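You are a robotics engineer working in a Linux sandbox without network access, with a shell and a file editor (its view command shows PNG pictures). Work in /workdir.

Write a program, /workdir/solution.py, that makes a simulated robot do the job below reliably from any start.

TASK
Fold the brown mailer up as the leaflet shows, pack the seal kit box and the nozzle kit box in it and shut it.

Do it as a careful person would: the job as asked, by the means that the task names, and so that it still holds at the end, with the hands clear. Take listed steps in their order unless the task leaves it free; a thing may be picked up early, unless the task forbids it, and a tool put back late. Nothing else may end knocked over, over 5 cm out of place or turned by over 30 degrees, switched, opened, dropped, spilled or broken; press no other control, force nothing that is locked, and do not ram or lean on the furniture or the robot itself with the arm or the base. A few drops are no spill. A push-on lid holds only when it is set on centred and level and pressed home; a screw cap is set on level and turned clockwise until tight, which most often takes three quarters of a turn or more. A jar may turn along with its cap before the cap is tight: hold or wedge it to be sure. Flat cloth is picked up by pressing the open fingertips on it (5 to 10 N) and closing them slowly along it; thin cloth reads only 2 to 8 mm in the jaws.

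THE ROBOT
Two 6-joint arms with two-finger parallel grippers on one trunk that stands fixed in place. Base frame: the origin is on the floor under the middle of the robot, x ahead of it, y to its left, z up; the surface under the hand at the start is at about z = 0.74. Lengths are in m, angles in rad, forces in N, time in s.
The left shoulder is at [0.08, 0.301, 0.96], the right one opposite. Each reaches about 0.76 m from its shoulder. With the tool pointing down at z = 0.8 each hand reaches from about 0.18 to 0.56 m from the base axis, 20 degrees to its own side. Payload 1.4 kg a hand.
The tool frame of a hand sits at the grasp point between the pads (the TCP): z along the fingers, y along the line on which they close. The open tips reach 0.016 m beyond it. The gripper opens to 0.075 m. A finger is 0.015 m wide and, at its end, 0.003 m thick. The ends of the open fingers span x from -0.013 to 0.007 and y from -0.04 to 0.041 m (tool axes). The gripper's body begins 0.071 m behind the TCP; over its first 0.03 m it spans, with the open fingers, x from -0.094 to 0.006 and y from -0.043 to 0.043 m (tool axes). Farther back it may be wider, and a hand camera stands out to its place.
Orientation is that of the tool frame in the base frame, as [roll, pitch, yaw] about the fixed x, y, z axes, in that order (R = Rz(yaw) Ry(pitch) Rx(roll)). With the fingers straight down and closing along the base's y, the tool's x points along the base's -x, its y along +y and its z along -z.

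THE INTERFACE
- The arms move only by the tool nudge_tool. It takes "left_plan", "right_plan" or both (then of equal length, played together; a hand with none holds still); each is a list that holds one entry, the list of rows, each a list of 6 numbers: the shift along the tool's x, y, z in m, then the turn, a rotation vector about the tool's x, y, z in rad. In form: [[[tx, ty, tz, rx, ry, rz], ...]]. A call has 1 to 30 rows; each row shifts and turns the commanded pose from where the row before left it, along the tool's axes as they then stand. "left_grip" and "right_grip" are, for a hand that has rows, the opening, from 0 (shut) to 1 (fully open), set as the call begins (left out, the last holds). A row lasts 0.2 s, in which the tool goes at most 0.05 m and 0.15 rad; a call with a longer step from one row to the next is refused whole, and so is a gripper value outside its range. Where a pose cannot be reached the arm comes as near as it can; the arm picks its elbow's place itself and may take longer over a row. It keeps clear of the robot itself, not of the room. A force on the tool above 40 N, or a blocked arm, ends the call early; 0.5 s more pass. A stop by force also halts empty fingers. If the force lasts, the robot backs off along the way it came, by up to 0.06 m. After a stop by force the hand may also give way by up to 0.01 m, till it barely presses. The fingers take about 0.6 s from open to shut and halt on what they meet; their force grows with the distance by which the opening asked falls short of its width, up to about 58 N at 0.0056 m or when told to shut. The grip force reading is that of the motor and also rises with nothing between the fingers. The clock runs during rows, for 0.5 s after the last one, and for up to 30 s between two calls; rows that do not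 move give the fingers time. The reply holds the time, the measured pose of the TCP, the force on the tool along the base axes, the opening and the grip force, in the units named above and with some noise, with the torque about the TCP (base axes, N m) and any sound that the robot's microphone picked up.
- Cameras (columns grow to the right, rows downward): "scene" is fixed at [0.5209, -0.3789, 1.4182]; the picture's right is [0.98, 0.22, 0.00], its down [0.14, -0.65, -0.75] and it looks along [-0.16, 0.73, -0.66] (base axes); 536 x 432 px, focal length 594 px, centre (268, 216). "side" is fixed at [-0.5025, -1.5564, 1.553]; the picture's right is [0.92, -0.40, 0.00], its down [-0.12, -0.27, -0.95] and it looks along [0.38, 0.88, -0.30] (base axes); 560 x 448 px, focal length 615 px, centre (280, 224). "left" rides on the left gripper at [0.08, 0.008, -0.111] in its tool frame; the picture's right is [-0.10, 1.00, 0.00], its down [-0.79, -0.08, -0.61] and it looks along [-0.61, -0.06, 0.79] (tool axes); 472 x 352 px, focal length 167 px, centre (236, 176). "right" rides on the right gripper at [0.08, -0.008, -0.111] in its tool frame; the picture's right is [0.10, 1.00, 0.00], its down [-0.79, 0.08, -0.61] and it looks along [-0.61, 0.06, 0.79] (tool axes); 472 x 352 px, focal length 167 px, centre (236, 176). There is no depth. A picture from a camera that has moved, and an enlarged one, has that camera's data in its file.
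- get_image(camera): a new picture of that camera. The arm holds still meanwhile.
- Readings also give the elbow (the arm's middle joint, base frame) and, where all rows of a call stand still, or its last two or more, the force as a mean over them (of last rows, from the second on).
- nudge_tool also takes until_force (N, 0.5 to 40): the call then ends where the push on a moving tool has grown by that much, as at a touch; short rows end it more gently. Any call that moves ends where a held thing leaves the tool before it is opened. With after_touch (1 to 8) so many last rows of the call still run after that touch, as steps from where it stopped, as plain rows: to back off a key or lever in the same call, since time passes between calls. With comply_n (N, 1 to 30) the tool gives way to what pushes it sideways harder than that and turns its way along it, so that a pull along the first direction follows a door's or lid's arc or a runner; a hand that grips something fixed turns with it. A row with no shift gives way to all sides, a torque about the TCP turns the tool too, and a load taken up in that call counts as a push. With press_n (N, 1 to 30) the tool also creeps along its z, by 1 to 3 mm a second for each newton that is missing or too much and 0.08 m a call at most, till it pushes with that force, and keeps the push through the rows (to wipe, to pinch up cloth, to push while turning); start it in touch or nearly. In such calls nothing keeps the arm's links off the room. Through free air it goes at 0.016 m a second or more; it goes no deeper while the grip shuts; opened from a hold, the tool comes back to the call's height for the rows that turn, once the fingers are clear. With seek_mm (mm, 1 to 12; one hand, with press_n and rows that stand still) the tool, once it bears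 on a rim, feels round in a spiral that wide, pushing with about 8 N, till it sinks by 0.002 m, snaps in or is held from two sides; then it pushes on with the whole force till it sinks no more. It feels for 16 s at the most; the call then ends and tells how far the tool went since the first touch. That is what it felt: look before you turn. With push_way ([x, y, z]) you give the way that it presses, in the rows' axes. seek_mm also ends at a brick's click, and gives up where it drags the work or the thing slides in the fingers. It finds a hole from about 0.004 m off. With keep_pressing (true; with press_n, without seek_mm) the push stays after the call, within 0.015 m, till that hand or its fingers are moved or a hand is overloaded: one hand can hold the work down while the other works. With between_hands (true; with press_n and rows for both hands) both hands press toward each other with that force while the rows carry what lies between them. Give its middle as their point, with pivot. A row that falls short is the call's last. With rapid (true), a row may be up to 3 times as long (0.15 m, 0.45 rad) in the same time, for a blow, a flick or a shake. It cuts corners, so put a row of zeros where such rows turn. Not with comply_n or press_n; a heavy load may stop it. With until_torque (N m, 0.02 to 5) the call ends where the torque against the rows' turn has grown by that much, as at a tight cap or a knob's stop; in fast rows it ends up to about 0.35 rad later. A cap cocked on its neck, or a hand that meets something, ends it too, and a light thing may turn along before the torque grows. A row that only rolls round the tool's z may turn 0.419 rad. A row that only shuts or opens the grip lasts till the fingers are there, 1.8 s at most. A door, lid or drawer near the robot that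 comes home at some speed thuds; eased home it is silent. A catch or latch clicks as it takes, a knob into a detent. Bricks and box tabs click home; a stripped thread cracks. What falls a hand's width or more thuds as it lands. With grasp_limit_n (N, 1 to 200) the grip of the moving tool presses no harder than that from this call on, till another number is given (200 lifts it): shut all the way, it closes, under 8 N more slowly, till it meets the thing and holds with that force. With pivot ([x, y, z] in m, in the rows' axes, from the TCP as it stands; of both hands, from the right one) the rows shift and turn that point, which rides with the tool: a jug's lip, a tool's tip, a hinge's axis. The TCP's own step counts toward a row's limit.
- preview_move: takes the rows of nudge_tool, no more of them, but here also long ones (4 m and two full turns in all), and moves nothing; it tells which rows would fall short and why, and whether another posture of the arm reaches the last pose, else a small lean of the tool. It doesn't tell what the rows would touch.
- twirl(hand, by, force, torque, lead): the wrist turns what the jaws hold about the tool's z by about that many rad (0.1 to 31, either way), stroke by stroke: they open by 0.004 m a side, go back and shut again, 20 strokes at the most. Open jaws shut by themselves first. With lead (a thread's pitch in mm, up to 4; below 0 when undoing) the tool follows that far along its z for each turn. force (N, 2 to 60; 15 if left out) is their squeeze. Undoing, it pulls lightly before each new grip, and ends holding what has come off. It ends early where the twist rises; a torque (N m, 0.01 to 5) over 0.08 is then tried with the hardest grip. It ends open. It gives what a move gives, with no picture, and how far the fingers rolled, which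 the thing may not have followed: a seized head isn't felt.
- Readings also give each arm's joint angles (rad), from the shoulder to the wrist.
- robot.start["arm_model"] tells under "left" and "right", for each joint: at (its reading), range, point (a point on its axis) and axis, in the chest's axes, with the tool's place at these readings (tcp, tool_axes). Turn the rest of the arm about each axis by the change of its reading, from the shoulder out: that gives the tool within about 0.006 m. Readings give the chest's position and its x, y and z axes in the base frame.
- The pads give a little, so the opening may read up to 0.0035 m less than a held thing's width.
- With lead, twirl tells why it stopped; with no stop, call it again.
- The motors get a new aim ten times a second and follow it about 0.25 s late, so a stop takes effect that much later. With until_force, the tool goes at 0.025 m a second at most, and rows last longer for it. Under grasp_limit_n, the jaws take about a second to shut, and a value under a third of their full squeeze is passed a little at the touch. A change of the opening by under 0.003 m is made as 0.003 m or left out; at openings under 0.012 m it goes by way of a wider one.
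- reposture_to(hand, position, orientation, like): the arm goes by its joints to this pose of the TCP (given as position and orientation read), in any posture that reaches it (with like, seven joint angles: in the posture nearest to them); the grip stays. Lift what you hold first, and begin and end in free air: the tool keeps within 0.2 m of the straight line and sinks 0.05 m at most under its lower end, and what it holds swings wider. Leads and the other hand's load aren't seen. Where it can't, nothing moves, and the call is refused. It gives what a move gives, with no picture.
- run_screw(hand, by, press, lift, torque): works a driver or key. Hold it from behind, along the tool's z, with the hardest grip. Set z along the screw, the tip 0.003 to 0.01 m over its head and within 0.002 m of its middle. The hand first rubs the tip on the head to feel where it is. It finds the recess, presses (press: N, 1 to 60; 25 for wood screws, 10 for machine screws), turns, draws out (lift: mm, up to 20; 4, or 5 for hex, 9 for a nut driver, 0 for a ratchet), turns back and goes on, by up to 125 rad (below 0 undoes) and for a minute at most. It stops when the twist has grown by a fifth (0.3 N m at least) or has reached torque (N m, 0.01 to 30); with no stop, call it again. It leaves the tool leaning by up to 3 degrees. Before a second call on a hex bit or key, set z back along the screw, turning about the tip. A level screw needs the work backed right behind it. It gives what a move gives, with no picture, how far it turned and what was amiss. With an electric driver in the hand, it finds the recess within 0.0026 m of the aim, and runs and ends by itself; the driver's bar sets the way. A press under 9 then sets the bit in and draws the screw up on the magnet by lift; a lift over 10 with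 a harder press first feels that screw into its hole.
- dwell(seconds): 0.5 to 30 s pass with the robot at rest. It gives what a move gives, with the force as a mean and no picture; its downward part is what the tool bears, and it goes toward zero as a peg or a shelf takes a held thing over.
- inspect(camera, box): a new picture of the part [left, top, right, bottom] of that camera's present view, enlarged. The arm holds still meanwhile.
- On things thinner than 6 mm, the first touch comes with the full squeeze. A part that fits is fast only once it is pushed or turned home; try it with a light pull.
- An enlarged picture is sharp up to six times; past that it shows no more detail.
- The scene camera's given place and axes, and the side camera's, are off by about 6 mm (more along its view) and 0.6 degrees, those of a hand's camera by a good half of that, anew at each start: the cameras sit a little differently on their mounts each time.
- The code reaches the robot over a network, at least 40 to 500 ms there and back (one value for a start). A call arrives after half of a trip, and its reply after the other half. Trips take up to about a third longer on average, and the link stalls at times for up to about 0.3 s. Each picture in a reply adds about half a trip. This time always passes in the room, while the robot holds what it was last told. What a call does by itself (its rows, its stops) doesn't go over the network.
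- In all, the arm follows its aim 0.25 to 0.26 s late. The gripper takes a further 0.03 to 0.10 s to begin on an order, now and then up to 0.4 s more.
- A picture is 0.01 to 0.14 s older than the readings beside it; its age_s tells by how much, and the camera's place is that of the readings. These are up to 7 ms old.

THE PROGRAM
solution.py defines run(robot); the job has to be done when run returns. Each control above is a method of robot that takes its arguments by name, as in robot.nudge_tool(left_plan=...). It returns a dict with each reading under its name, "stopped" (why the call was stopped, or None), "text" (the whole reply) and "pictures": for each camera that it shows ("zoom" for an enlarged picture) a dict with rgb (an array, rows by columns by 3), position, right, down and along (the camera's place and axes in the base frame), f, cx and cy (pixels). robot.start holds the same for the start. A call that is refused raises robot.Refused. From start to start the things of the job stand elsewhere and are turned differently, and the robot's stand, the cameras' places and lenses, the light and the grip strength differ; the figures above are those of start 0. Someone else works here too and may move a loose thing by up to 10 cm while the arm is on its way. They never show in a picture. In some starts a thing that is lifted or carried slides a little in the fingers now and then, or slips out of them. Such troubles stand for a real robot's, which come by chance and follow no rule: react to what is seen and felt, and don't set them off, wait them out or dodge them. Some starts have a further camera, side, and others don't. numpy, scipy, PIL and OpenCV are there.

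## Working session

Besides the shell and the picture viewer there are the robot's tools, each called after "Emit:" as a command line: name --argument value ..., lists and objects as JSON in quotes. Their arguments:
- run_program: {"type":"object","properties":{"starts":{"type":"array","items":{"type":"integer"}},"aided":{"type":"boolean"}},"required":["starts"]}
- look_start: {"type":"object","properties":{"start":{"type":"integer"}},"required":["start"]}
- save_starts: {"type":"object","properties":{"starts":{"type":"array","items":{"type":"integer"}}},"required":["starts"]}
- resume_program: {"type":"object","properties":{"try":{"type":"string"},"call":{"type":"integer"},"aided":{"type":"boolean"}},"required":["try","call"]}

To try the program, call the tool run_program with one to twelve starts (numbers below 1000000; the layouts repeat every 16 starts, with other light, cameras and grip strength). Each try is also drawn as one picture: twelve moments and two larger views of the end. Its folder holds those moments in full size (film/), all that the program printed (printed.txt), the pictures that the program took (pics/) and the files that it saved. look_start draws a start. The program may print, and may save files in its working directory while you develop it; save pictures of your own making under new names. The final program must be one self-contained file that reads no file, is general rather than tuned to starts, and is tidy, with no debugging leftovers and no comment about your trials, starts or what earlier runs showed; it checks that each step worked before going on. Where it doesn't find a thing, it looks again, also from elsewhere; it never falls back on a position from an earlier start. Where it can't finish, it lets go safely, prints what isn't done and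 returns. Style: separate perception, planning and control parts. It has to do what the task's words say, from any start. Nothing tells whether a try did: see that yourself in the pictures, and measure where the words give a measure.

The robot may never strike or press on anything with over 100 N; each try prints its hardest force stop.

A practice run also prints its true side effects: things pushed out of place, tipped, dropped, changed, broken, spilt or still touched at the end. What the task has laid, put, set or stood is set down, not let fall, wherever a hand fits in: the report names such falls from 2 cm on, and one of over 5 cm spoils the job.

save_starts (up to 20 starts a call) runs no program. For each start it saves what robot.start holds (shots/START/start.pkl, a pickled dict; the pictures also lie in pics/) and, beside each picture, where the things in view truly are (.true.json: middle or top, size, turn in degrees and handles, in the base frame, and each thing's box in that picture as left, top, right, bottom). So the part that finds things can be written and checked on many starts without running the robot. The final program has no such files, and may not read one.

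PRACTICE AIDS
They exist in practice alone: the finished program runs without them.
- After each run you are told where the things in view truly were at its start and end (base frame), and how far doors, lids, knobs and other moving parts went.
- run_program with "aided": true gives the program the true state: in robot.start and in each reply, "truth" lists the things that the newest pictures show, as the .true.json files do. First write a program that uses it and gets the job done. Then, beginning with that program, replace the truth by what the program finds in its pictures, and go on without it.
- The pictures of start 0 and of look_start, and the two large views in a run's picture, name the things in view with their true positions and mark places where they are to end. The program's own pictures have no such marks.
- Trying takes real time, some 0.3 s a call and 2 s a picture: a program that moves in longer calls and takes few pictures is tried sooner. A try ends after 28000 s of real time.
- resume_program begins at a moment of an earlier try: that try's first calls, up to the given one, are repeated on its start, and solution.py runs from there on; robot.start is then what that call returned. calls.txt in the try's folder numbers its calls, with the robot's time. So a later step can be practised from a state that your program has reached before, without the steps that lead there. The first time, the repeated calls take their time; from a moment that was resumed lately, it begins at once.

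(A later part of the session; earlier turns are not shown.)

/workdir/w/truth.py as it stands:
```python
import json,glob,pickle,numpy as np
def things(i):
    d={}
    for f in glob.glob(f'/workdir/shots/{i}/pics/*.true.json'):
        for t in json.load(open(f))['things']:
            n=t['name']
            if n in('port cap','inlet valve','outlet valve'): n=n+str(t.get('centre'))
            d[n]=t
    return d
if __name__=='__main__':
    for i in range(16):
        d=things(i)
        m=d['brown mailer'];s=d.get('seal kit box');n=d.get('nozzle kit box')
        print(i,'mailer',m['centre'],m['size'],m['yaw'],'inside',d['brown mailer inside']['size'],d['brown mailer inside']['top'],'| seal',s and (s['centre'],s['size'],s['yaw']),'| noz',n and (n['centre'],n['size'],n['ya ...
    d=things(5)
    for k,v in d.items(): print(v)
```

View /workdir/w/leaf.png

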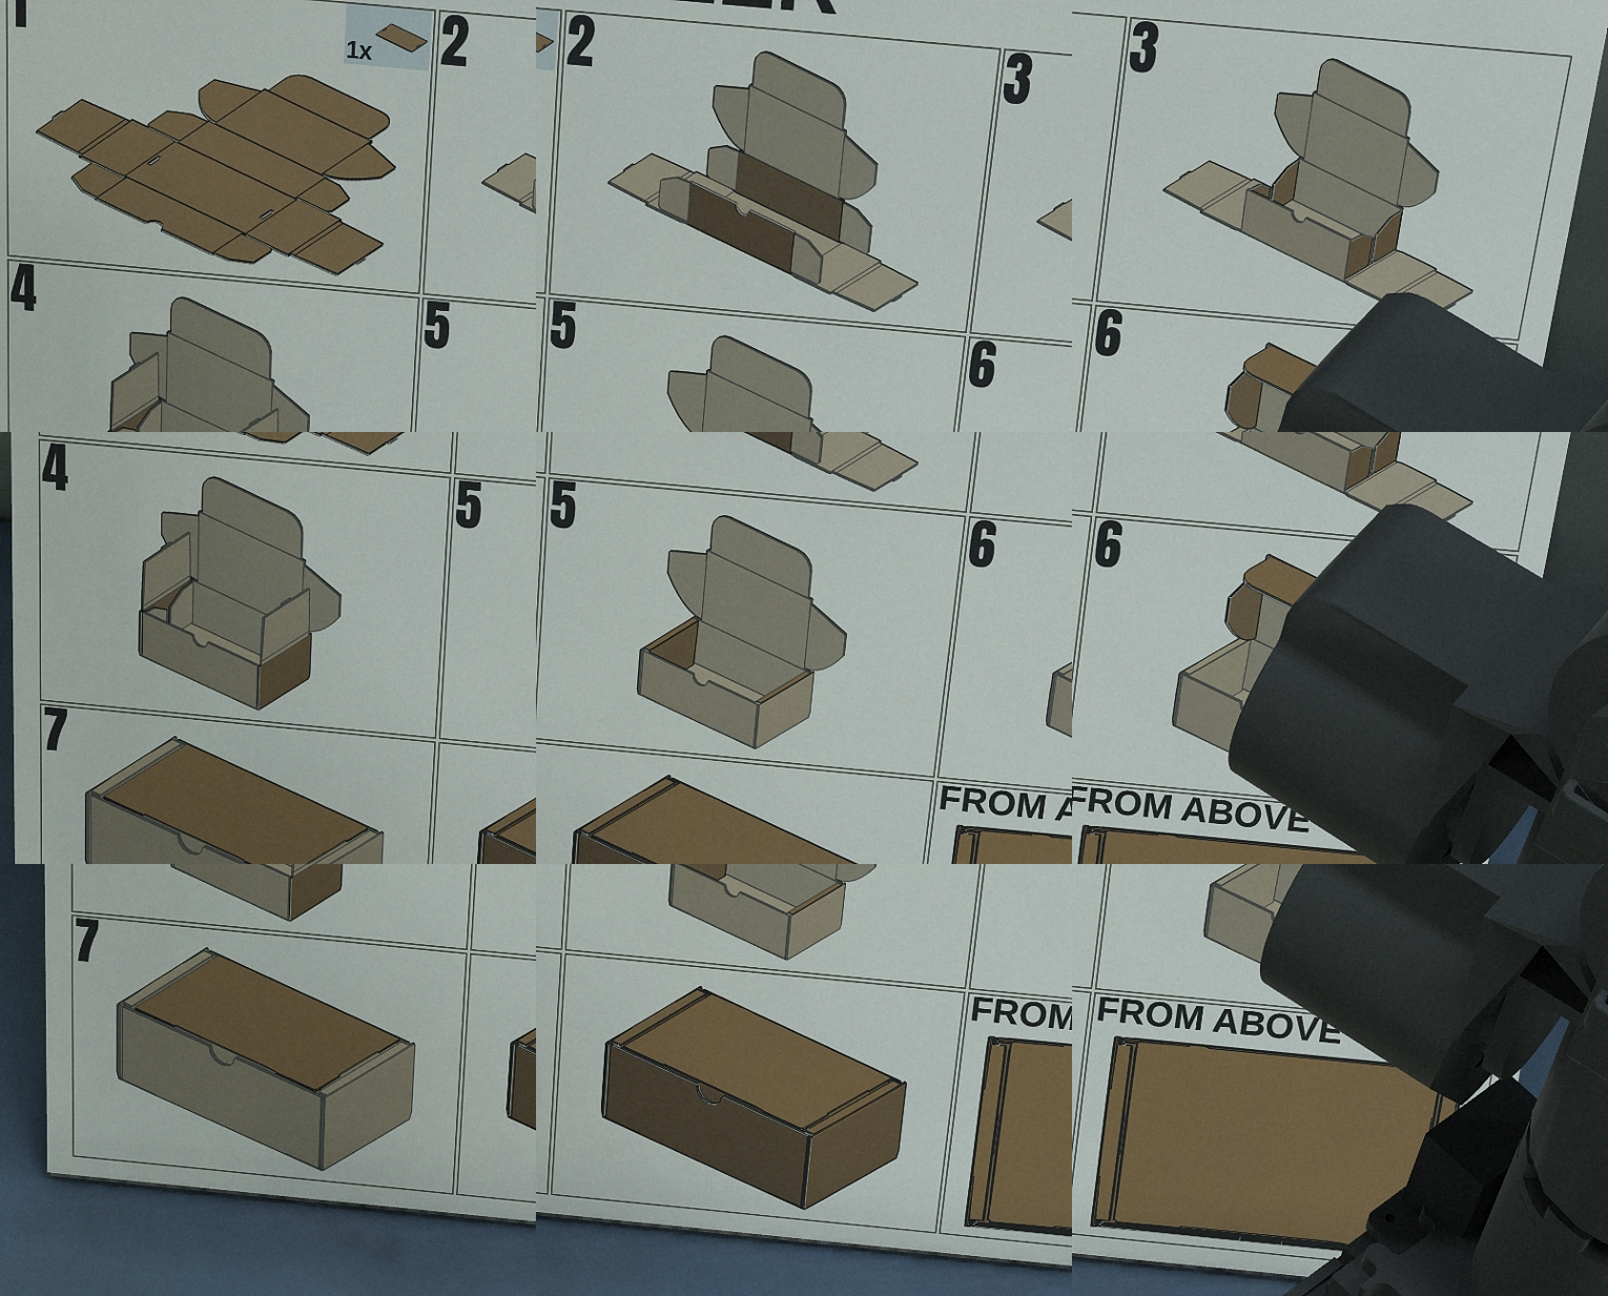

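```bash
cd /workdir; cat > w/geo.py <<'E'
from truth import *
import collections
acc=collections.defaultdict(list)
for i in range(16):
    d=things(i); m=d['brown mailer']; c=np.array(m['centre']); a=np.radians(m['yaw'])
    R=np.array([[np.cos(a),-np.sin(a),0],[np.sin(a),np.cos(a),0],[0,0,1]])
    for k,t in d.items():
        if k.startswith('brown mailer ') and 'pivot' in t:
            acc[k].append(np.r_[(np.array(t['centre'])-c)@R,(np.array(t['pivot'])-c)@R,np.array(t['axis'])@R/1000,(np.array(t['handles'][0])-c)@R if 'handles' in t else [0,0,0]])
np.set_printoptions(precision=1,suppress=True,linewidth=200)
for k,v in sorted(acc.items()): print(k,len(v),np.mean(v,0)*1000)
E
cd w; python3 geo.py; cd ..; cat > solution.py <<'E'
import numpy as np, pickle
from PIL import Image
def proj(p,P):
    d=np.array(P)-p['position']; z=d@p['along']
    return p['cx']+p['f']*(d@p['right'])/z, p['cy']+p['f']*(d@p['down'])/z
def run(robot):
    m=[t for t in robot.start['truth'] if t['name']=='brown mailer'][0]
    a=np.radians(m['yaw']); ex=np.array([np.cos(a),np.sin(a),0]); ey=np.array([-np.sin(a),np.cos(a),0])
    p=robot.start['pictures']['scene']
    out=[]
    for x in (-.16,-.055,.055,.16):
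        for y in (-.07,.03,.13,.23):
            if abs(x)>.1 and y>.2: x2=np.sign(x)*.11
            else: x2=x
            u,v=proj(p,np.array(m['centre'])+x2*ex+y*ey)
            r=robot.inspect(camera='scene',box=[int(u-44),int(v-36),int(u+45),int(v+36)])
            out.append(r['pictures']['zoom'])
    pickle.dump((m,out),open('zooms.pkl','wb'))
E
```

```text
brown mailer back wall 9 [-0.2 83.2  0.  -0.1 51.5  0.   1.   0.   0.   0.   0.   0. ]
brown mailer front wall 12 [  0.3 -82.7   0.    0.3 -51.5   0.   -1.   -0.    0.    0.    0.    0. ]
brown mailer left back ear 3 [-107.7   81.     0.   -85.1   83.2    0.    -0.     1.     0.  -124.5   77.1    0. ]
brown mailer left front ear 5 [-107.2  -81.6    0.   -84.6  -83.8    0.     0.     1.     0.  -124.   -77.8    0. ]
brown mailer left inner wall 1 [-188.4   -0.7    0.  -157.5   -0.6    0.    -0.     1.     0.  -211.6   -0.5    0. ]
brown mailer left lid wing 2 [-101.2  163.6    0.   -77.5  162.3    0.    -0.     1.     0.  -123.6  172.9    0. ]
brown mailer left outer wall 3 [-119.8   -0.5    0.   -87.8   -0.4    0.    -0.     1.     0.     0.     0.     0. ]
brown mailer left wall top 2 [-154.4   -0.5    0.  -150.8   -0.7    0.    -0.     1.     0.     0.     0.     0. ]
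brown mailer lid 7 [ -0.6 164.5   0.   -0.1 114.5   0.    1.    0.    0.    0.    0.    0. ]
brown mailer right back ear 13 [107.4  82.    0.   84.7  84.2   0.    0.   -1.    0.  124.1  78.4   0. ]
brown mailer right front ear 13 [107.9 -81.1   0.   85.3 -83.5   0.    0.   -1.    0.  124.7 -77.3   0. ]
brown mailer right inner wall 11 [188.8   0.6   0.  158.    0.5   0.    0.   -1.    0.  212.3   0.6   0. ]
brown mailer right lid wing 12 [ 99.5 164.7   0.   76.5 163.2   0.    0.   -1.    0.  122.3 174.5   0. ]
brown mailer right outer wall 12 [120.1   0.4   0.   88.2   0.4   0.    0.   -1.    0.    0.    0.    0. ]
brown mailer right wall top 12 [154.9   0.4   0.  151.3   0.6   0.    0.   -1.    0.    0.    0.    0. ]
brown mailer tuck flap 6 [ -0.6 242.1   0.   -0.6 213.8   0.    1.    0.    0.   -0.9 262.1   0. ]
```

Emit:
run_program --starts '[15]' --aided true

```text
start 15: the program ran to its end; ended at 4 s after 16 calls; force stops 0; side effects: none; picture: runs/003_start15/film.png
truly, at the start (base frame, m): brown mailer middle [0.471, -0.102, 0.741], turned -106.0 degrees; seal kit box middle [0.745, 0.119, 0.75], turned 130.0 degrees; brown mailer inside top [0.475, -0.103, 0.743], turned -106.0 degrees; nozzle kit box middle [0.462, -0.394, 0.75], turned 1.0 degrees; inlet valve middle [0.373, -0.49, 0.753], turned -85.0 degrees; inlet valve middle [0.33, -0.448, 0.753], turned -110.0 degrees; leaflet middle [0.446, -0.698, 0.873], turned -135.0 degrees; inlet valve middle [0.288, -0.405, 0.753], turned -135.0 degrees; outlet valve middle [0.168, -0.695, 0.753], turned -85.0 degrees; port cap middle [0.159, -0.438, 0.751], turned -135.0 degrees; outlet valve middle [0.125, -0.653, 0.753], turned -110.0 degrees; port cap middle [0.115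, -0.482, 0.751], turned -135.0 degrees; port cap middle [0.203, -0.394, 0.751], turned -135.0 degrees; outlet valve middle [0.083, -0.61, 0.753], turned -135.0 degrees; port cap middle [0.071, -0.525, 0.751], turned -135.0 degrees; port cap middle [0.247, -0.35, 0.751], turned -135.0 degrees
truly, at the end (base frame, m): brown mailer middle [0.471, -0.102, 0.741], turned -106.0 degrees; seal kit box middle [0.745, 0.119, 0.75], turned 130.0 degrees; brown mailer inside top [0.475, -0.103, 0.743], turned -106.0 degrees; nozzle kit box middle [0.462, -0.394, 0.75], turned 1.0 degrees; inlet valve middle [0.373, -0.49, 0.753], turned -85.0 degrees; inlet valve middle [0.33, -0.448, 0.753], turned -110.0 degrees; leaflet middle [0.446, -0.698, 0.873], turned -135.0 degrees; inlet valve middle [0.288, -0.405, 0.753], turned -135.0 degrees; outlet valve middle [0.168, -0.695, 0.753], turned -85.0 degrees; port cap middle [0.159, -0.438, 0.751], turned -135.0 degrees; outlet valve middle [0.125, -0.653, 0.753], turned -110.0 degrees; port cap middle [0.115, -0.482, 0.751], turned -135.0 degrees; port cap middle [0.203, -0.394, 0.751], turned -135.0 degrees; outlet valve middle [0.083, -0.61, 0.753], turned -135.0 degrees; port cap middle [0.071, -0.525, 0.751], turned -135.0 degrees; port cap middle [0.247, -0.35, 0.751], turned -135.0 degrees
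```

```bash
cd /workdir; cat > w/ortho.py <<'E'
import pickle,numpy as np,cv2
from PIL import Image
m,out=pickle.load(open('runs/003_start15/zooms.pkl','rb'))
a=np.radians(m['yaw']); ex=np.array([np.cos(a),np.sin(a),0]); ey=np.array([-np.sin(a),np.cos(a),0])
S=3.0
xs=np.arange(-240,240,1/S)/1000; ys=np.arange(290,-135,-1/S)/1000
X,Y=np.meshgrid(xs,ys)
P=np.array([m['centre'][0],m['centre'][1],0.743])+X[...,None]*ex+Y[...,None]*ey
acc=np.zeros(X.shape+(3,));w=np.zeros(X.shape)
for p in out:
    d=P-p['position'];z=d@p['along'];u=p['cx']+p['f']*(d@p['right'])/z-.5;v=p['cy']+p['f']*(d@p['down'])/z-.5
    H,W=p['rgb'].shape[:2]
    im=cv2.remap(p['rgb'],u.astype('f4'),v.astype('f4'),cv2.INTER_LINEAR)
    k=np.clip(np.minimum(np.minimum(u,W-1-u),np.minimum(v,H-1-v)),0,None)**2
    acc+=im*k[...,None];w+=k
im=(acc/np.maximum(w,1e-9)[...,None]).astype('u1')
Image.fromarray(im).save('w/ortho_raw.png')
for x in range(-240,240,20):
    cv2.putText(im,str(x),(int((x+240)*S)-10,12),0,0.4,(255,255,0),1); cv2.line(im,(int((x+240)*S),14),(int((x+240)*S),24),(255,255,0))
for y in range(-120,290,20):
    cv2.putText(im,str(y),(0,int((290-y)*S)),0,0.4,(255,255,0),1); cv2.line(im,(30,int((290-y)*S)),(40,int((290-y)*S)),(255,255,0))
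Image.fromarray(im).save('w/ortho.png')
E
python3 w/ortho.py
```

```text
(no output)
```

View /workdir/w/ortho.png

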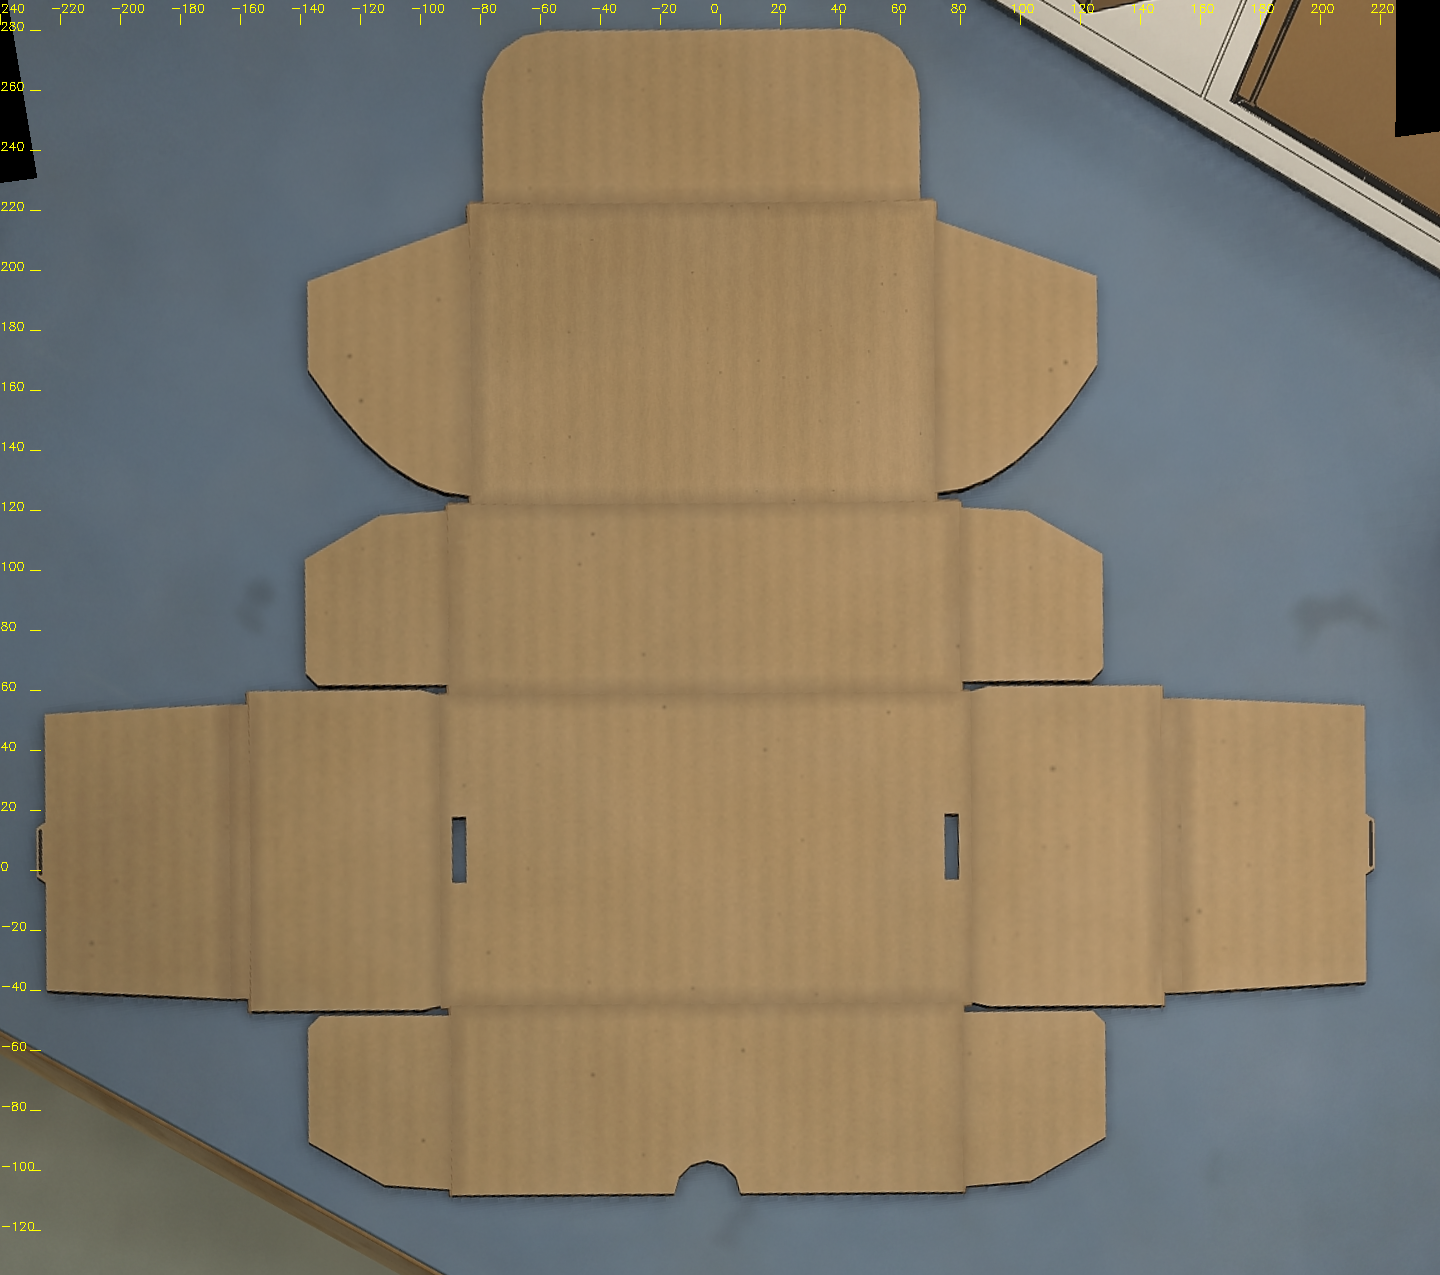

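```bash
cd /workdir
cat > w/k0.py <<'E'
import pickle,numpy as np
from scipy.spatial.transform import Rotation as Rot
np.set_printoptions(precision=4,suppress=True,linewidth=200)
def fk(m,q):
    R=np.eye(3);t=np.zeros(3);pts=[];axs=[]
    for a,p,ax,qq in zip(m['at'],m['point'],m['axis'],q):
        p=R@np.array(p)+t; ax=R@np.array(ax)
        pts.append(p);axs.append(ax)
        if np.linalg.norm(ax)<.5: continue
        D=Rot.from_rotvec(ax/np.linalg.norm(ax)*(qq-a)).as_matrix()
        R=D@R;t=D@(t-p)+p
    return R@np.array(m['tcp'])+t,R@np.array(m['tool_axes']).T,np.array(pts),np.array(axs)
for i in (0,1,5,12):
    s=pickle.load(open(f'shots/{i}/start.pkl','rb'))
    for h in('left','right'):
        m=s['arm_model'][h]
        p,R,pts,axs=fk(m,[0,0,0,np.pi/2,np.pi/2,np.pi/2,0])
        print(i,h,p,R.ravel(),s['chest position'])
        if i==0: print(pts,axs,m['range'])
E
python3 w/k0.py
```

```text
0 left [0.281  0.3    0.0837] [-1.      0.0001  0.      0.0001  1.      0.      0.      0.0001 -1.    ] [-0.0001, -0.0, 0.96]
[[ 0.06    0.3    -0.0409]
 [ 0.08    0.2999  0.    ]
 [ 0.08    0.2999  0.    ]
 [ 0.08    0.3     0.264 ]
 [ 0.325   0.2999  0.324 ]
 [ 0.3645  0.3     0.25  ]
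 [ 0.325   0.3     0.2147]] [[ 0.  0. -1.]
 [ 0.  1.  0.]
 [ 0.  0.  0.]
 [ 0.  1. -0.]
 [ 0.  1. -0.]
 [ 1. -0.  0.]
 [-0. -0.  1.]] [[-2.58309, 3.01942], [-1.53589, 2.05949], [0.0, 0.0], [0.03491, 3.05433], [-1.53589, 1.53589], [0.03491, 3.10669], [-2.05949, 2.05949]]
0 right [ 0.281  -0.3     0.0838] [-1.      0.0001 -0.      0.0001  1.     -0.      0.     -0.     -1.    ] [-0.0001, -0.0, 0.96]
[[ 0.06   -0.3    -0.0409]
 [ 0.08   -0.3    -0.    ]
 [ 0.08   -0.3     0.    ]
 [ 0.08   -0.3     0.264 ]
 [ 0.325  -0.3     0.3241]
 [ 0.3645 -0.3001  0.25  ]
 [ 0.325  -0.3001  0.2148]] [[ 0.      0.      1.    ]
 [ 0.0001  1.      0.    ]
 [ 0.      0.      0.    ]
 [ 0.0001  1.     -0.    ]
 [ 0.0001  1.      0.    ]
 [-1.      0.0001 -0.    ]
 [-0.     -0.     -1.    ]] [[-2.58309, 3.01942], [-1.53589, 2.05949], [0.0, 0.0], [0.03491, 3.05433], [-1.53589, 1.53589], [0.03491, 3.10669], [-2.05949, 2.05949]]
1 left [0.281  0.3    0.0837] [-1.      0.      0.0001  0.      1.     -0.0001 -0.     -0.     -1.    ] [0.0002, -0.0, 0.9599]
1 right [ 0.281  -0.3     0.0837] [-1.      0.      0.0001 -0.0001  1.      0.     -0.0001  0.     -1.    ] [0.0002, -0.0, 0.9599]
5 left [0.2811 0.3    0.0837] [-1.     -0.0001 -0.     -0.0001  1.     -0.0001  0.0001 -0.     -1.    ] [0.0, 0.0001, 0.96]
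5 right [ 0.2809 -0.3     0.0837] [-1.      0.     -0.0002  0.0001  1.     -0.0001  0.0002 -0.0001 -1.    ] [0.0, 0.0001, 0.96]
12 left [0.281  0.2999 0.0837] [-1. -0. -0. -0.  1.  0.  0.  0. -1.] [-0.0001, -0.0, 0.9599]
12 right [ 0.281  -0.3     0.0836] [-1.     -0.0001 -0.     -0.0001  1.     -0.0001 -0.     -0.0001 -1.    ] [-0.0001, -0.0, 0.9599]
```

```bash
mkdir -p /workdir/src; cd /workdir; cat > src/kin.py <<'E'
import numpy as np
from scipy.spatial.transform import Rotation as Rot
SH={'left':np.array([.06,.3,.96]),'right':np.array([.06,-.3,.96])}
WT=np.array([-.044,0,-.1663])
L1=.264; L2=np.hypot(.245,.06); A2=np.arctan2(.06,.245)
LO=np.array([-2.583,-1.535,.035,-1.535,.035,-2.059]); HI=np.array([3.019,2.059,3.054,1.535,3.106,2.059])
def Rx(a): c,s=np.cos(a),np.sin(a); return np.array([[1,0,0],[0,c,-s],[0,s,c]])
def Ry(a): c,s=np.cos(a),np.sin(a); return np.array([[c,0,s],[0,1,0],[-s,0,c]])
def Rz(a): c,s=np.cos(a),np.sin(a); return np.array([[c,-s,0],[s,c,0],[0,0,1]])
R0=np.diag([-1.,1,-1])
def fk(h,q):
    s=1 if h=='right' else -1
    A=Rz(s*q[0]); p=SH[h]+A@[.02,0,0]; pts=[p]
    p=p+A@Ry(q[1])@[0,0,L1]; pts.append(p)
    p=p+A@Ry(q[1]+q[2]-np.pi/2)@[.245,0,.06]; pts.append(p)
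    B=A@Ry(q[1]+q[2]+q[3]-np.pi); p=p+B@[0,0,-.074]; pts.append(p)
    R=B@Rx(-s*(q[4]-np.pi/2))@Rz(-s*q[5])@R0
    return p-R@WT,R,np.array(pts)
def ik(h,p,R):
    s=1 if h=='right' else -1
    W=p+R@WT-SH[h]; a=np.arctan2(W[1],W[0])
    M=Rz(-a)@R@R0   # = Ry(b)Rx(c)Rz(d)
    c=-np.arcsin(np.clip(M[1,2],-1,1)); b=np.arctan2(M[0,2],M[2,2]); d=np.arctan2(M[1,0],M[1,1])
    r=np.hypot(W[0],W[1])-.02+.074*np.sin(b); z=W[2]+.074*np.cos(b)
    D=np.hypot(r,z); k=(D*D-L1*L1-L2*L2)/(2*L1*L2)
    e=np.arccos(np.clip(k,-1,1))
    q1=np.arctan2(r,z)-np.arctan2(L2*np.sin(e),L1+L2*np.cos(e)); q2=e+A2
    q=np.array([s*a,q1,q2,b+np.pi-q1-q2,np.pi/2-s*c,-s*d])
    return q,min((q-LO).min(),(HI-q).min(),(L1+L2-D)*10)
if __name__=='__main__':
    import pickle
    np.set_printoptions(precision=4,suppress=True)
    for i in (0,3,12):
        s=pickle.load(open(f'/workdir/shots/{i}/start.pkl','rb'))
        for h in SH:
            q=np.delete(s['arm_model'][h]['at'],2); p,R,_=fk(h,q)
            print(p-s[h+'_position'],Rot.from_matrix(R.T@Rot.from_euler('xyz',s[h+'_orientation']).as_matrix()).as_rotvec(),ik(h,p,R)[0]-q)
E
python3 src/kin.py
cat > src/x1.py <<'E'
from PIL import Image
import pickle
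np.set_printoptions(precision=4,suppress=True,linewidth=200)
def rd(r,h): return np.array(r[h+'_position']),Rot.from_euler('xyz',r[h+'_orientation']).as_matrix()
def rows(p0,R0_,p1,R1,sl=.03,sa=.12):
    rv=Rot.from_matrix(R0_.T@R1).as_rotvec()
    n=int(max(1,np.ceil(np.linalg.norm(p1-p0)/sl),np.ceil(np.linalg.norm(rv)/sa)))
    out=[];R=R0_
    for i in range(n):
        out.append([*map(float,R.T@(p1-p0)/n),*map(float,rv/n)]); R=R@Rot.from_rotvec(rv/n).as_matrix()
    return out
def run(robot):
    r=robot.start; h='right'
    cp,cR=rd(r,h)
    def go(p,R,**k):
        nonlocal cp,cR,r
        p=np.array(p,float)
        r=robot.nudge_tool(**{h+'_plan':[rows(cp,cR,p,R)]},**k); cp,cR=p,R
        mp,mR=rd(r,h)
        print('t',r['time'],'cmd',p,'err mm',(mp-p)*1000,'deg',np.degrees(Rot.from_matrix(mR@R.T).as_rotvec()),r[h+'_contact_force'],r['stopped'],list(r['pictures']))
    go([.35,-.1,.95],R0); print(r['text'])
    for i in range(3): go(cp,cR)
    for i in range(5): go(cp+[.002,0,0],cR)
    for i in range(5): go(cp-[.002,0,0],cR)
    for i in range(5): go(cp+[0,.002,0],cR)
    for i in range(5): go(cp-[0,.002,0],cR)
    for i in range(5): go(cp-[0,0,.002],cR)
    for i in range(5): go(cp+[0,0,.002],cR)
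    out=[]
    for p,R in (([.35,-.1,.86],R0),([.45,-.1,.86],R0),([.25,-.1,.86],R0),([.40,-.1,.86],Rz(1.5)@R0),([.40,-.1,.86],Rz(-1.)@R0),([.45,-.1,.86],Ry(-.6)@R0),([.35,-.1,.86],R0)):
        go(p,R); g=robot.get_image(camera=h); out.append(g)
    print(g['text'])
    pickle.dump((robot.start['truth'],out),open('out.pkl','wb'))
    go(cp,cR,right_grip=0); g=robot.get_image(camera=h); print(r['text'])
    print(robot.preview_move(right_plan=[[[-.5,0,0,0,0,0]]])['text'])
    for cam in ('side',):
        p=robot.start['pictures'][cam]
        e=p['along'].copy();e[2]=0;a=np.arctan2(e[1],e[0])
        for da in (0,-np.pi/2):
          for gr in (0,1):
            go([.3,-.2,.98],Rz(a+da)@R0,right_grip=gr)
            d=cp+[0,0,.06]-p['position'];z=d@p['along'];u,v=p['cx']+p['f']*(d@p['right'])/z, p['cy']+p['f']*(d@p['down'])/z
            out.append(robot.inspect(camera=cam,box=[int(max(0,u-125)),int(max(0,v-100)),int(u+125),int(v+100)]))
    pickle.dump((robot.start['truth'],out),open('out.pkl','wb'))
E
cat > mk.sh <<'E'
#!/bin/bash
# usage: mk.sh a.py b.py ...   (from src/)
cd /workdir; : > solution.py
for f in "$@"; do sed "/^if __name__/,\$d" src/$f >> solution.py; done
python3 -m py_compile solution.py
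E
chmod +x mk.sh; ./mk.sh kin.py x1.py
```

```text
[-0.0001 -0.      0.    ] [0.0003 0.0003 0.0001] [ 0. -0.  0. -0.  0.  0.]
[ 0.0001 -0.0001 -0.    ] [ 0.0004 -0.0006 -0.0009] [-0. -0.  0. -0.  0. -0.]
[0.0001 0.0002 0.0001] [-0.0005 -0.0011 -0.0006] [-0.  0. -0.  0.  0. -0.]
[0.     0.0001 0.    ] [-0.     -0.0004  0.0006] [-0. -0.  0. -0.  0. -0.]
[-0.      0.0001 -0.    ] [ 0.0001 -0.0001  0.0008] [ 0. -0. -0.  0.  0.  0.]
[0.0002 0.0001 0.0002] [ 0.0007 -0.001   0.0002] [ 0. -0.  0.  0.  0.  0.]
```

Emit:
run_program --starts '[9]' --aided true

```text
start 9: the program ran to its end; ended at 58 s after 59 calls; force stops 0; side effects: none; picture: runs/004_start9/film.png
truly, at the start (base frame, m): brown mailer middle [0.389, -0.088, 0.741], turned -99.0 degrees; seal kit box middle [0.572, 0.161, 0.75], turned -174.0 degrees; brown mailer inside top [0.393, -0.089, 0.743], turned -99.0 degrees; nozzle kit box middle [0.255, -0.316, 0.75], turned -52.0 degrees; brown mailer right wall top middle [0.365, -0.241, 0.741], turned to -0.0 degrees (shut 90.0, open 0.0); brown mailer right inner wall middle [0.36, -0.275, 0.741], turned to -0.0 degrees (shut 90.0, open 0.0); brown mailer right front ear middle [0.292, -0.182, 0.741], turned to -0.0 degrees (shut 90.0, open 0.0); brown mailer right outer wall middle [0.371, -0.207, 0.741], turned to -0.0 degrees (shut 90.0, open 0.0); brown mailer right back ear middle [0.453, -0.207, 0.741], turned to 0.0 degrees (shut 90.0, open 0.0); brown mailer front wall middle [0.308, -0.075, 0.741], turned to 0.0 degrees (shut 90.0, open 0.0); inlet valve middle [0.182, -0.37, 0.753], turned -135.0 degrees; inlet valve middle [0.224, -0.412, 0.753], turned -110.0 degrees; brown mailer back wall middle [0.471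, -0.101, 0.741], turned to -0.0 degrees (shut 90.0, open 0.0); inlet valve middle [0.267, -0.455, 0.753], turned -85.0 degrees; brown mailer right lid wing middle [0.536, -0.213, 0.741], turned to 0.0 degrees (shut 90.0, open 0.0); brown mailer left front ear middle [0.325, 0.031, 0.741], turned to -0.0 degrees (shut 90.0, open 0.0)
truly, at the end (base frame, m): brown mailer middle [0.389, -0.088, 0.741], turned -99.0 degrees; seal kit box middle [0.572, 0.161, 0.75], turned -174.0 degrees; brown mailer inside top [0.393, -0.089, 0.743], turned -99.0 degrees; nozzle kit box middle [0.255, -0.316, 0.75], turned -52.0 degrees; brown mailer right front ear middle [0.292, -0.182, 0.741], turned to -0.0 degrees (shut 90.0, open 0.0); brown mailer right outer wall middle [0.371, -0.207, 0.741], turned to -0.0 degrees (shut 90.0, open 0.0); brown mailer right wall top middle [0.365, -0.241, 0.741], turned to -0.0 degrees (shut 90.0, open 0.0); brown mailer right inner wall middle [0.36, -0.275, 0.741], turned to -0.0 degrees (shut 90.0, open 0.0); brown mailer front wall middle [0.308, -0.075, 0.741], turned to 0.0 degrees (shut 90.0, open 0.0); brown mailer right back ear middle [0.453, -0.207, 0.741], turned to 0.0 degrees (shut 90.0, open 0.0); brown mailer back wall middle [0.471, -0.101, 0.741], turned to -0.0 degrees (shut 90.0, open 0.0); inlet valve middle [0.182, -0.37, 0.753], turned -135.0 degrees; inlet valve middle [0.224, -0.412, 0.753], turned -110.0 degrees; brown mailer left front ear middle [0.325, 0.031, 0.741], turned to -0.0 degrees (shut 90.0, open 0.0); brown mailer right lid wing middle [0.536, -0.213, 0.741], turned to 0.0 degrees (shut 90.0, open 0.0); inlet valve middle [0.267, -0.455, 0.753], turned -85.0 degrees
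truly, parts that move: brown mailer right wall top turns from 90 (shut) to 0 (open) degrees: -0 at the start, -0 to -0 on the way, -0 at the end; brown mailer right inner wall turns from 90 (shut) to 0 (open) degrees: -0 at the start, -0 to -0 on the way, -0 at the end; brown mailer right front ear turns from 90 (shut) to 0 (open) degrees: -0 at the start, -0 to -0 on the way, -0 at the end; brown mailer right outer wall turns from 90 (shut) to 0 (open) degrees: -0 at the start, -0 to -0 on the way, -0 at the end; brown mailer right back ear turns from 90 (shut) to 0 (open) degrees: 0 at the start, 0 to 0 on the way, 0 at the end; brown mailer front wall turns from 90 (shut) to 0 (open) degrees: 0 at the start, 0 to 0 on the way, 0 at the end; brown mailer back wall turns from 90 (shut) to 0 (open) degrees: -0 at the start, -0 to -0 on the way, -0 at the end; brown mailer right lid wing turns from 90 (shut) to 0 (open) degrees: 0 at the start, 0 to 0 on the way, 0 at the end
 -1.8, -0.3] None []
t 28.7 cmd [ 0.35 -0.1   0.95] err mm [-0.6  0.6 -3.3] deg [0.0338 0.5157 0.0338] [0.3, 0.0, 0.3] None []
t 29.9 cmd [ 0.35 -0.1   0.86] err mm [-0.5  2.3  3.8] deg [0.2058 0.1147 0.0338] [-0.1, -0.4, 1.2] None []
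t 31.4 cmd [ 0.45 -0.1   0.86] err mm [-1.5  0.   2. ] deg [ 0.2058 -0.0004 -0.2058] [-7.2, -3.0, -1.1] None []
t 33.6 cmd [ 0.25 -0.1   0.86] err mm [-0.4 -0.5 -1.8] deg [ 0.0914  0.5156 -0.0344] [2.7, 0.6, 1.6] None []
t 36.9 cmd [ 0.4  -0.1   0.86] err mm [-0.7  0.4  0.7] deg [ 0.1932 -0.5075 -0.1389] [-5.6, -3.6, -0.5] None []
t 41.9 cmd [ 0.4  -0.1   0.86] err mm [-2.   0.9 -2.3] deg [-0.1104  0.379   0.8259] [-1.2, -0.4, 0.4] None []
t 44.9 cmd [ 0.45 -0.1   0.86] err mm [-1.  -1.2 -3.4] deg [ 0.0769  0.6874 -0.1548] [-2.4, -2.3, -0.7] None []
t 46.8 cmd [ 0.35 -0.1   0.86] err mm [-0.8 -0.3  0.7] deg [-0.0905 -0.2295  0.3775] [-5.7, -4.4, -1.2] None []
taken
t 48.6 cmd [ 0.35 -0.1   0.86] err mm [-0.3 -1.2 -0.3] deg [ 0.0342 -0.1145  0.2059] [-1.1, -0.4, 0.1] None []
time: 48.6
left_position: [0.2915, 0.4202, 0.9518]
left_orientation: [3.131, -0.005, -3.138]
left_contact_force: [-0.7, -1.4, -0.2]
left_mean force: [0.13, -0.19, 0.13]
left_moment: [0.0, 0.02, -0.01]
left_gripper_width: 0.075
left_grasp_force: 0.1
left_joint angles: [-0.405, 0.117, 0.0, 1.815, 1.211, 1.581, -0.403]
left_elbow: [0.107, 0.3198, 1.2218]
right_position: [0.3497, -0.1012, 0.8597]
right_orientation: [3.141, 0.002, -3.138]
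right_contact_force: [-1.1, -0.4, 0.1]
right_mean force: [-0.47, -0.15, -0.22]
right_moment: [-0.01, 0.02, -0.01]
right_gripper_width: 0.0
right_grasp_force: 42.7
right_joint angles: [0.538, 0.525, 0.0, 1.644, 0.97, 1.573, 0.536]
right_elbow: [0.1909, -0.2219, 1.1879]
right joints allow a turn about the tool's z of: [1.571, -2.618]
chest position: [0.0, 0.0002, 0.96]
chest axes: [[1.0, 0.0, 0.0], [0.0, 1.0, 0.0], [0.0, 0.0, 1.0]]
right hand would fall short: row 1 (row 1: joint 4 at its end (1 is at the shoulder); short by 0.359 m and 0.0 rad; no clear posture reaches the last pose from here)
t 51.4 cmd [ 0.3  -0.2   0.98] err mm [ 1.   0.7 -1.7] deg [-0.1157  0.1565 -0.1272] [1.2, 1.7, -0.9] None []
t 52.8 cmd [ 0.3  -0.2   0.98] err mm [ 0.9  0.2 -1.6] deg [-0.1699  0.3091 -0.013 ] [0.1, 0.9, -0.3] None []
t 56.4 cmd [ 0.3  -0.2   0.98] err mm [ 0.   0.6 -1.1] deg [-0.2923  0.2652  0.3094] [-0.5, 0.5, -1.3] None []
t 57.9 cmd [ 0.3  -0.2   0.98] err mm [-0.1  0.3 -0.2] deg [-0.1859  0.0883  0.1944] [-0.3, -0.1, 0.3] None []
```

```bash
cd /workdir; cat $(ls -d runs/* | tail -1)/printed.txt
```

```text
t 1.6 cmd [ 0.35 -0.1   0.95] err mm [ 0.1  0.9 -1.3] deg [ 0.435  -0.1147 -0.0335] [-4.3, -2.4, -2.4] None []
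time: 1.6
left_position: [0.2915, 0.4201, 0.9518]
left_orientation: [3.131, -0.005, -3.138]
left_contact_force: [-0.7, 0.0, 0.3]
left_moment: [0.01, 0.04, -0.01]
left_gripper_width: 0.075
left_grasp_force: 0.0
left_joint angles: [-0.405, 0.117, 0.0, 1.815, 1.211, 1.581, -0.403]
left_elbow: [0.107, 0.3198, 1.2218]
right_position: [0.3501, -0.0991, 0.9487]
right_orientation: [3.134, 0.002, 3.141]
right_contact_force: [-4.3, -2.4, -2.4]
right_moment: [0.08, -0.02, 0.02]
right_gripper_width: 0.075
right_grasp_force: 0.1
right_joint angles: [0.539, 0.457, 0.0, 1.386, 1.295, 1.566, 0.539]
right_elbow: [0.1771, -0.23, 1.1969]
right joints allow a turn about the tool's z of: [1.571, -2.618]
chest position: [0.0, 0.0002, 0.96]
chest axes: [[1.0, 0.0, 0.0], [0.0, 1.0, 0.0], [0.0, 0.0, 1.0]]
t 2.4 cmd [ 0.35 -0.1   0.95] err mm [ 0.4  1.  -1.2] deg [ 0.4923 -0.172  -0.0332] [-1.3, -1.3, 0.8] None []
t 3.2 cmd [ 0.35 -0.1   0.95] err mm [ 0.4  1.  -1.2] deg [ 0.4923 -0.172  -0.0332] [-1.3, -0.4, -0.8] None []
t 4.0 cmd [ 0.35 -0.1   0.95] err mm [ 0.4  1.  -1.2] deg [ 0.4923 -0.172  -0.0332] [-0.9, -1.0, -1.0] None []
t 4.8 cmd [ 0.352 -0.1    0.95 ] err mm [ 0.1  1.1 -0.4] deg [ 0.4349 -0.1152 -0.1481] [-2.2, -0.6, 0.0] None []
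t 5.7 cmd [ 0.354 -0.1    0.95 ] err mm [-0.8  1.2  0.4] deg [ 0.4349 -0.1152 -0.1481] [-1.3, -0.8, -0.7] None []
t 6.5 cmd [ 0.356 -0.1    0.95 ] err mm [-0.6  1.7  0.3] deg [ 0.4349 -0.1152 -0.1481] [-2.1, -0.7, -0.6] None []
t 7.3 cmd [ 0.358 -0.1    0.95 ] err mm [-1.1  1.7  0. ] deg [ 0.263  -0.1148 -0.091 ] [-2.8, -1.0, -1.2] None []
t 8.1 cmd [ 0.36 -0.1   0.95] err mm [-0.4  1.5  0.8] deg [ 0.4349 -0.1149 -0.0908] [-1.2, -0.6, -0.1] None []
t 8.9 cmd [ 0.358 -0.1    0.95 ] err mm [1.  1.1 0.1] deg [ 0.2631 -0.0002 -0.0913] [0.9, 0.8, 0.2] None []
t 9.8 cmd [ 0.356 -0.1    0.95 ] err mm [ 0.9  1.3 -1.1] deg [ 0.0913  0.2865 -0.0342] [0.9, 0.4, 0.6] None []
t 10.6 cmd [ 0.354 -0.1    0.95 ] err mm [ 0.1  0.  -2. ] deg [0.0335 0.6303 0.0911] [2.0, -0.1, 0.1] None []
t 11.4 cmd [ 0.352 -0.1    0.95 ] err mm [ 1.1 -0.7 -1.7] deg [-0.0918  0.6302  0.0918] [1.9, 1.1, 1.1] None []
t 12.2 cmd [ 0.35 -0.1   0.95] err mm [ 1.4 -0.9 -1.4] deg [-0.0914  0.6302  0.0345] [0.7, 0.8, 1.0] None []
t 13.0 cmd [ 0.35  -0.098  0.95 ] err mm [ 0.4 -0.6 -1.5] deg [-0.0914  0.6302  0.0345] [0.1, -0.2, 1.0] None []
t 13.8 cmd [ 0.35  -0.096  0.95 ] err mm [-0.6 -1.2 -1.3] deg [-0.0918  0.6302  0.0918] [-0.9, -1.1, -0.5] None []
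t 14.7 cmd [ 0.35  -0.094  0.95 ] err mm [-0.6 -0.9 -0.4] deg [0.1484 0.4011 0.0334] [0.1, -0.2, 0.0] None []
t 15.4 cmd [ 0.35  -0.092  0.95 ] err mm [-0.3  0.1  0.5] deg [0.2058 0.1146 0.0231] [-2.1, -1.0, -0.2] None []
t 16.3 cmd [ 0.35 -0.09  0.95] err mm [-0.7 -0.7  0.6] deg [0.3204 0.1147 0.023 ] [-0.7, -1.5, -1.3] None []
t 17.1 cmd [ 0.35  -0.092  0.95 ] err mm [0.3 1.  0.8] deg [ 0.3204 -0.0003 -0.0913] [1.1, 0.1, 0.6] None []
t 17.9 cmd [ 0.35  -0.094  0.95 ] err mm [0.2 1.8 0. ] deg [ 0.2062  0.1715 -0.2062] [-0.7, 0.6, 0.2] None []
t 18.7 cmd [ 0.35  -0.096  0.95 ] err mm [-0.7  1.9 -1.3] deg [ 0.0344  0.5156 -0.0914] [1.5, 1.1, 0.0] None []
t 19.5 cmd [ 0.35  -0.098  0.95 ] err mm [-0.8  2.4 -2.2] deg [-0.0907  0.6303 -0.0907] [1.9, 0.9, 0.3] None []
t 20.3 cmd [ 0.35 -0.1   0.95] err mm [-1.1  2.  -1.5] deg [-0.0907  0.6303 -0.0907] [1.4, 1.9, 0.5] None []
t 21.1 cmd [ 0.35  -0.1    0.948] err mm [-0.7  1.9 -1.3] deg [-0.0907  0.6303 -0.0907] [2.0, 1.0, 0.7] None []
t 21.9 cmd [ 0.35  -0.1    0.946] err mm [-0.3  1.2 -0.5] deg [ 0.0345  0.6302 -0.0914] [1.1, 0.3, 0.2] None []
t 23.0 cmd [ 0.35  -0.1    0.944] err mm [-1.3  0.7 -1.3] deg [-0.0907  0.6876 -0.0907] [1.0, 0.6, 0.2] None []
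t 23.8 cmd [ 0.35  -0.1    0.942] err mm [-0.6  0.7 -0.9] deg [-0.0228  0.6303 -0.0911] [1.1, -0.4, 0.7] None []
t 24.6 cmd [ 0.35 -0.1   0.94] err mm [-1.4  0.3 -1.1] deg [-0.0914  0.6875  0.0239] [1.4, 0.7, 0.7] None []
t 25.4 cmd [ 0.35  -0.1    0.942] err mm [-1.4  0.3 -2.9] deg [-0.0914  0.6875  0.0239] [0.5, 0.4, 0.2] None []
t 26.2 cmd [ 0.35  -0.1    0.944] err mm [-1.1  0.5 -3.4] deg [-0.0235  0.6302  0.0235] [1.1, 0.8, -0.7] None []
t 27.0 cmd [ 0.35  -0.1    0.946] err mm [-0.2  0.8 -3.4] deg [ 0.0237  0.5156 -0.0914] [-2.5, -0.9, -1.4] None []
t 27.8 cmd [ 0.35  -0.1    0.948] err mm [-0.8  1.9 -3.1] deg [0.0336 0.4011 0.0911] [-2.5, -1.8, -0.3] None []
t 28.7 cmd [ 0.35 -0.1   0.95] err mm [-0.6  0.6 -3.3] deg [0.0338 0.5157 0.0338] [0.3, 0.0, 0.3] None []
t 29.9 cmd [ 0.35 -0.1   0.86] err mm [-0.5  2.3  3.8] deg [0.2058 0.1147 0.0338] [-0.1, -0.4, 1.2] None []
t 31.4 cmd [ 0.45 -0.1   0.86] err mm [-1.5  0.   2. ] deg [ 0.2058 -0.0004 -0.2058] [-7.2, -3.0, -1.1] None []
t 33.6 cmd [ 0.25 -0.1   0.86] err mm [-0.4 -0.5 -1.8] deg [ 0.0914  0.5156 -0.0344] [2.7, 0.6, 1.6] None []
t 36.9 cmd [ 0.4  -0.1   0.86] err mm [-0.7  0.4  0.7] deg [ 0.1932 -0.5075 -0.1389] [-5.6, -3.6, -0.5] None []
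t 41.9 cmd [ 0.4  -0.1   0.86] err mm [-2.   0.9 -2.3] deg [-0.1104  0.379   0.8259] [-1.2, -0.4, 0.4] None []
t 44.9 cmd [ 0.45 -0.1   0.86] err mm [-1.  -1.2 -3.4] deg [ 0.0769  0.6874 -0.1548] [-2.4, -2.3, -0.7] None []
t 46.8 cmd [ 0.35 -0.1   0.86] err mm [-0.8 -0.3  0.7] deg [-0.0905 -0.2295  0.3775] [-5.7, -4.4, -1.2] None []
taken
t 48.6 cmd [ 0.35 -0.1   0.86] err mm [-0.3 -1.2 -0.3] deg [ 0.0342 -0.1145  0.2059] [-1.1, -0.4, 0.1] None []
time: 48.6
left_position: [0.2915, 0.4202, 0.9518]
left_orientation: [3.131, -0.005, -3.138]
left_contact_force: [-0.7, -1.4, -0.2]
left_mean force: [0.13, -0.19, 0.13]
left_moment: [0.0, 0.02, -0.01]
left_gripper_width: 0.075
left_grasp_force: 0.1
left_joint angles: [-0.405, 0.117, 0.0, 1.815, 1.211, 1.581, -0.403]
left_elbow: [0.107, 0.3198, 1.2218]
right_position: [0.3497, -0.1012, 0.8597]
right_orientation: [3.141, 0.002, -3.138]
right_contact_force: [-1.1, -0.4, 0.1]
right_mean force: [-0.47, -0.15, -0.22]
right_moment: [-0.01, 0.02, -0.01]
right_gripper_width: 0.0
right_grasp_force: 42.7
right_joint angles: [0.538, 0.525, 0.0, 1.644, 0.97, 1.573, 0.536]
right_elbow: [0.1909, -0.2219, 1.1879]
right joints allow a turn about the tool's z of: [1.571, -2.618]
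chest position: [0.0, 0.0002, 0.96]
chest axes: [[1.0, 0.0, 0.0], [0.0, 1.0, 0.0], [0.0, 0.0, 1.0]]
right hand would fall short: row 1 (row 1: joint 4 at its end (1 is at the shoulder); short by 0.359 m and 0.0 rad; no clear posture reaches the last pose from here)
t 51.4 cmd [ 0.3  -0.2   0.98] err mm [ 1.   0.7 -1.7] deg [-0.1157  0.1565 -0.1272] [1.2, 1.7, -0.9] None []
t 52.8 cmd [ 0.3  -0.2   0.98] err mm [ 0.9  0.2 -1.6] deg [-0.1699  0.3091 -0.013 ] [0.1, 0.9, -0.3] None []
t 56.4 cmd [ 0.3  -0.2   0.98] err mm [ 0.   0.6 -1.1] deg [-0.2923  0.2652  0.3094] [-0.5, 0.5, -1.3] None []
t 57.9 cmd [ 0.3  -0.2   0.98] err mm [-0.1  0.3 -0.2] deg [-0.1859  0.0883  0.1944] [-0.3, -0.1, 0.3] None []
```

```bash
cd /workdir; cat > w/grip.py <<'E'
import pickle,numpy as np,cv2,sys
sys.path.insert(0,'src')
from kin import *
from PIL import Image
tr,out=pickle.load(open('runs/004_start9/out.pkl','rb'))
ims=[]
for g in out[7:]:
    p=g['pictures']['zoom']; print(list(g))
    im=(255*(p['rgb']/255.)**.55).astype('u1'); ims.append(cv2.resize(im,None,fx=1.4,fy=1.4,interpolation=cv2.INTER_CUBIC))
Image.fromarray(np.vstack([np.hstack(ims[:2]),np.hstack(ims[2:])])).save('w/a.png')
ims=[g['pictures']['right']['rgb'] for g in out[:6]]
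Image.fromarray(np.vstack([np.hstack(ims[:3]),np.hstack(ims[3:])])).save('w/b.png')
print({k:v for k,v in out[0]['pictures']['right'].items() if k!='rgb'})
E
python3 w/grip.py
```

```text
['stopped', 'text', '2.24 times; it has an f, cx and cy of its own', 'truth', 'pictures']
['stopped', 'text', '2.24 times; it has an f, cx and cy of its own', 'truth', 'pictures']
['stopped', 'text', '2.24 times; it has an f, cx and cy of its own', 'truth', 'pictures']
['stopped', 'text', '2.24 times; it has an f, cx and cy of its own', 'truth', 'pictures']
{'position': array([ 0.2686, -0.1068,  0.9744]), 'right': array([-0.0966,  0.9953,  0.0039]), 'down': array([0.7881, 0.074 , 0.611 ]), 'along': array([ 0.6079,  0.0622, -0.7916]), 'f': 167.2, 'cx': 236.0, 'cy': 176.0, 'age_s': 0.048}
```

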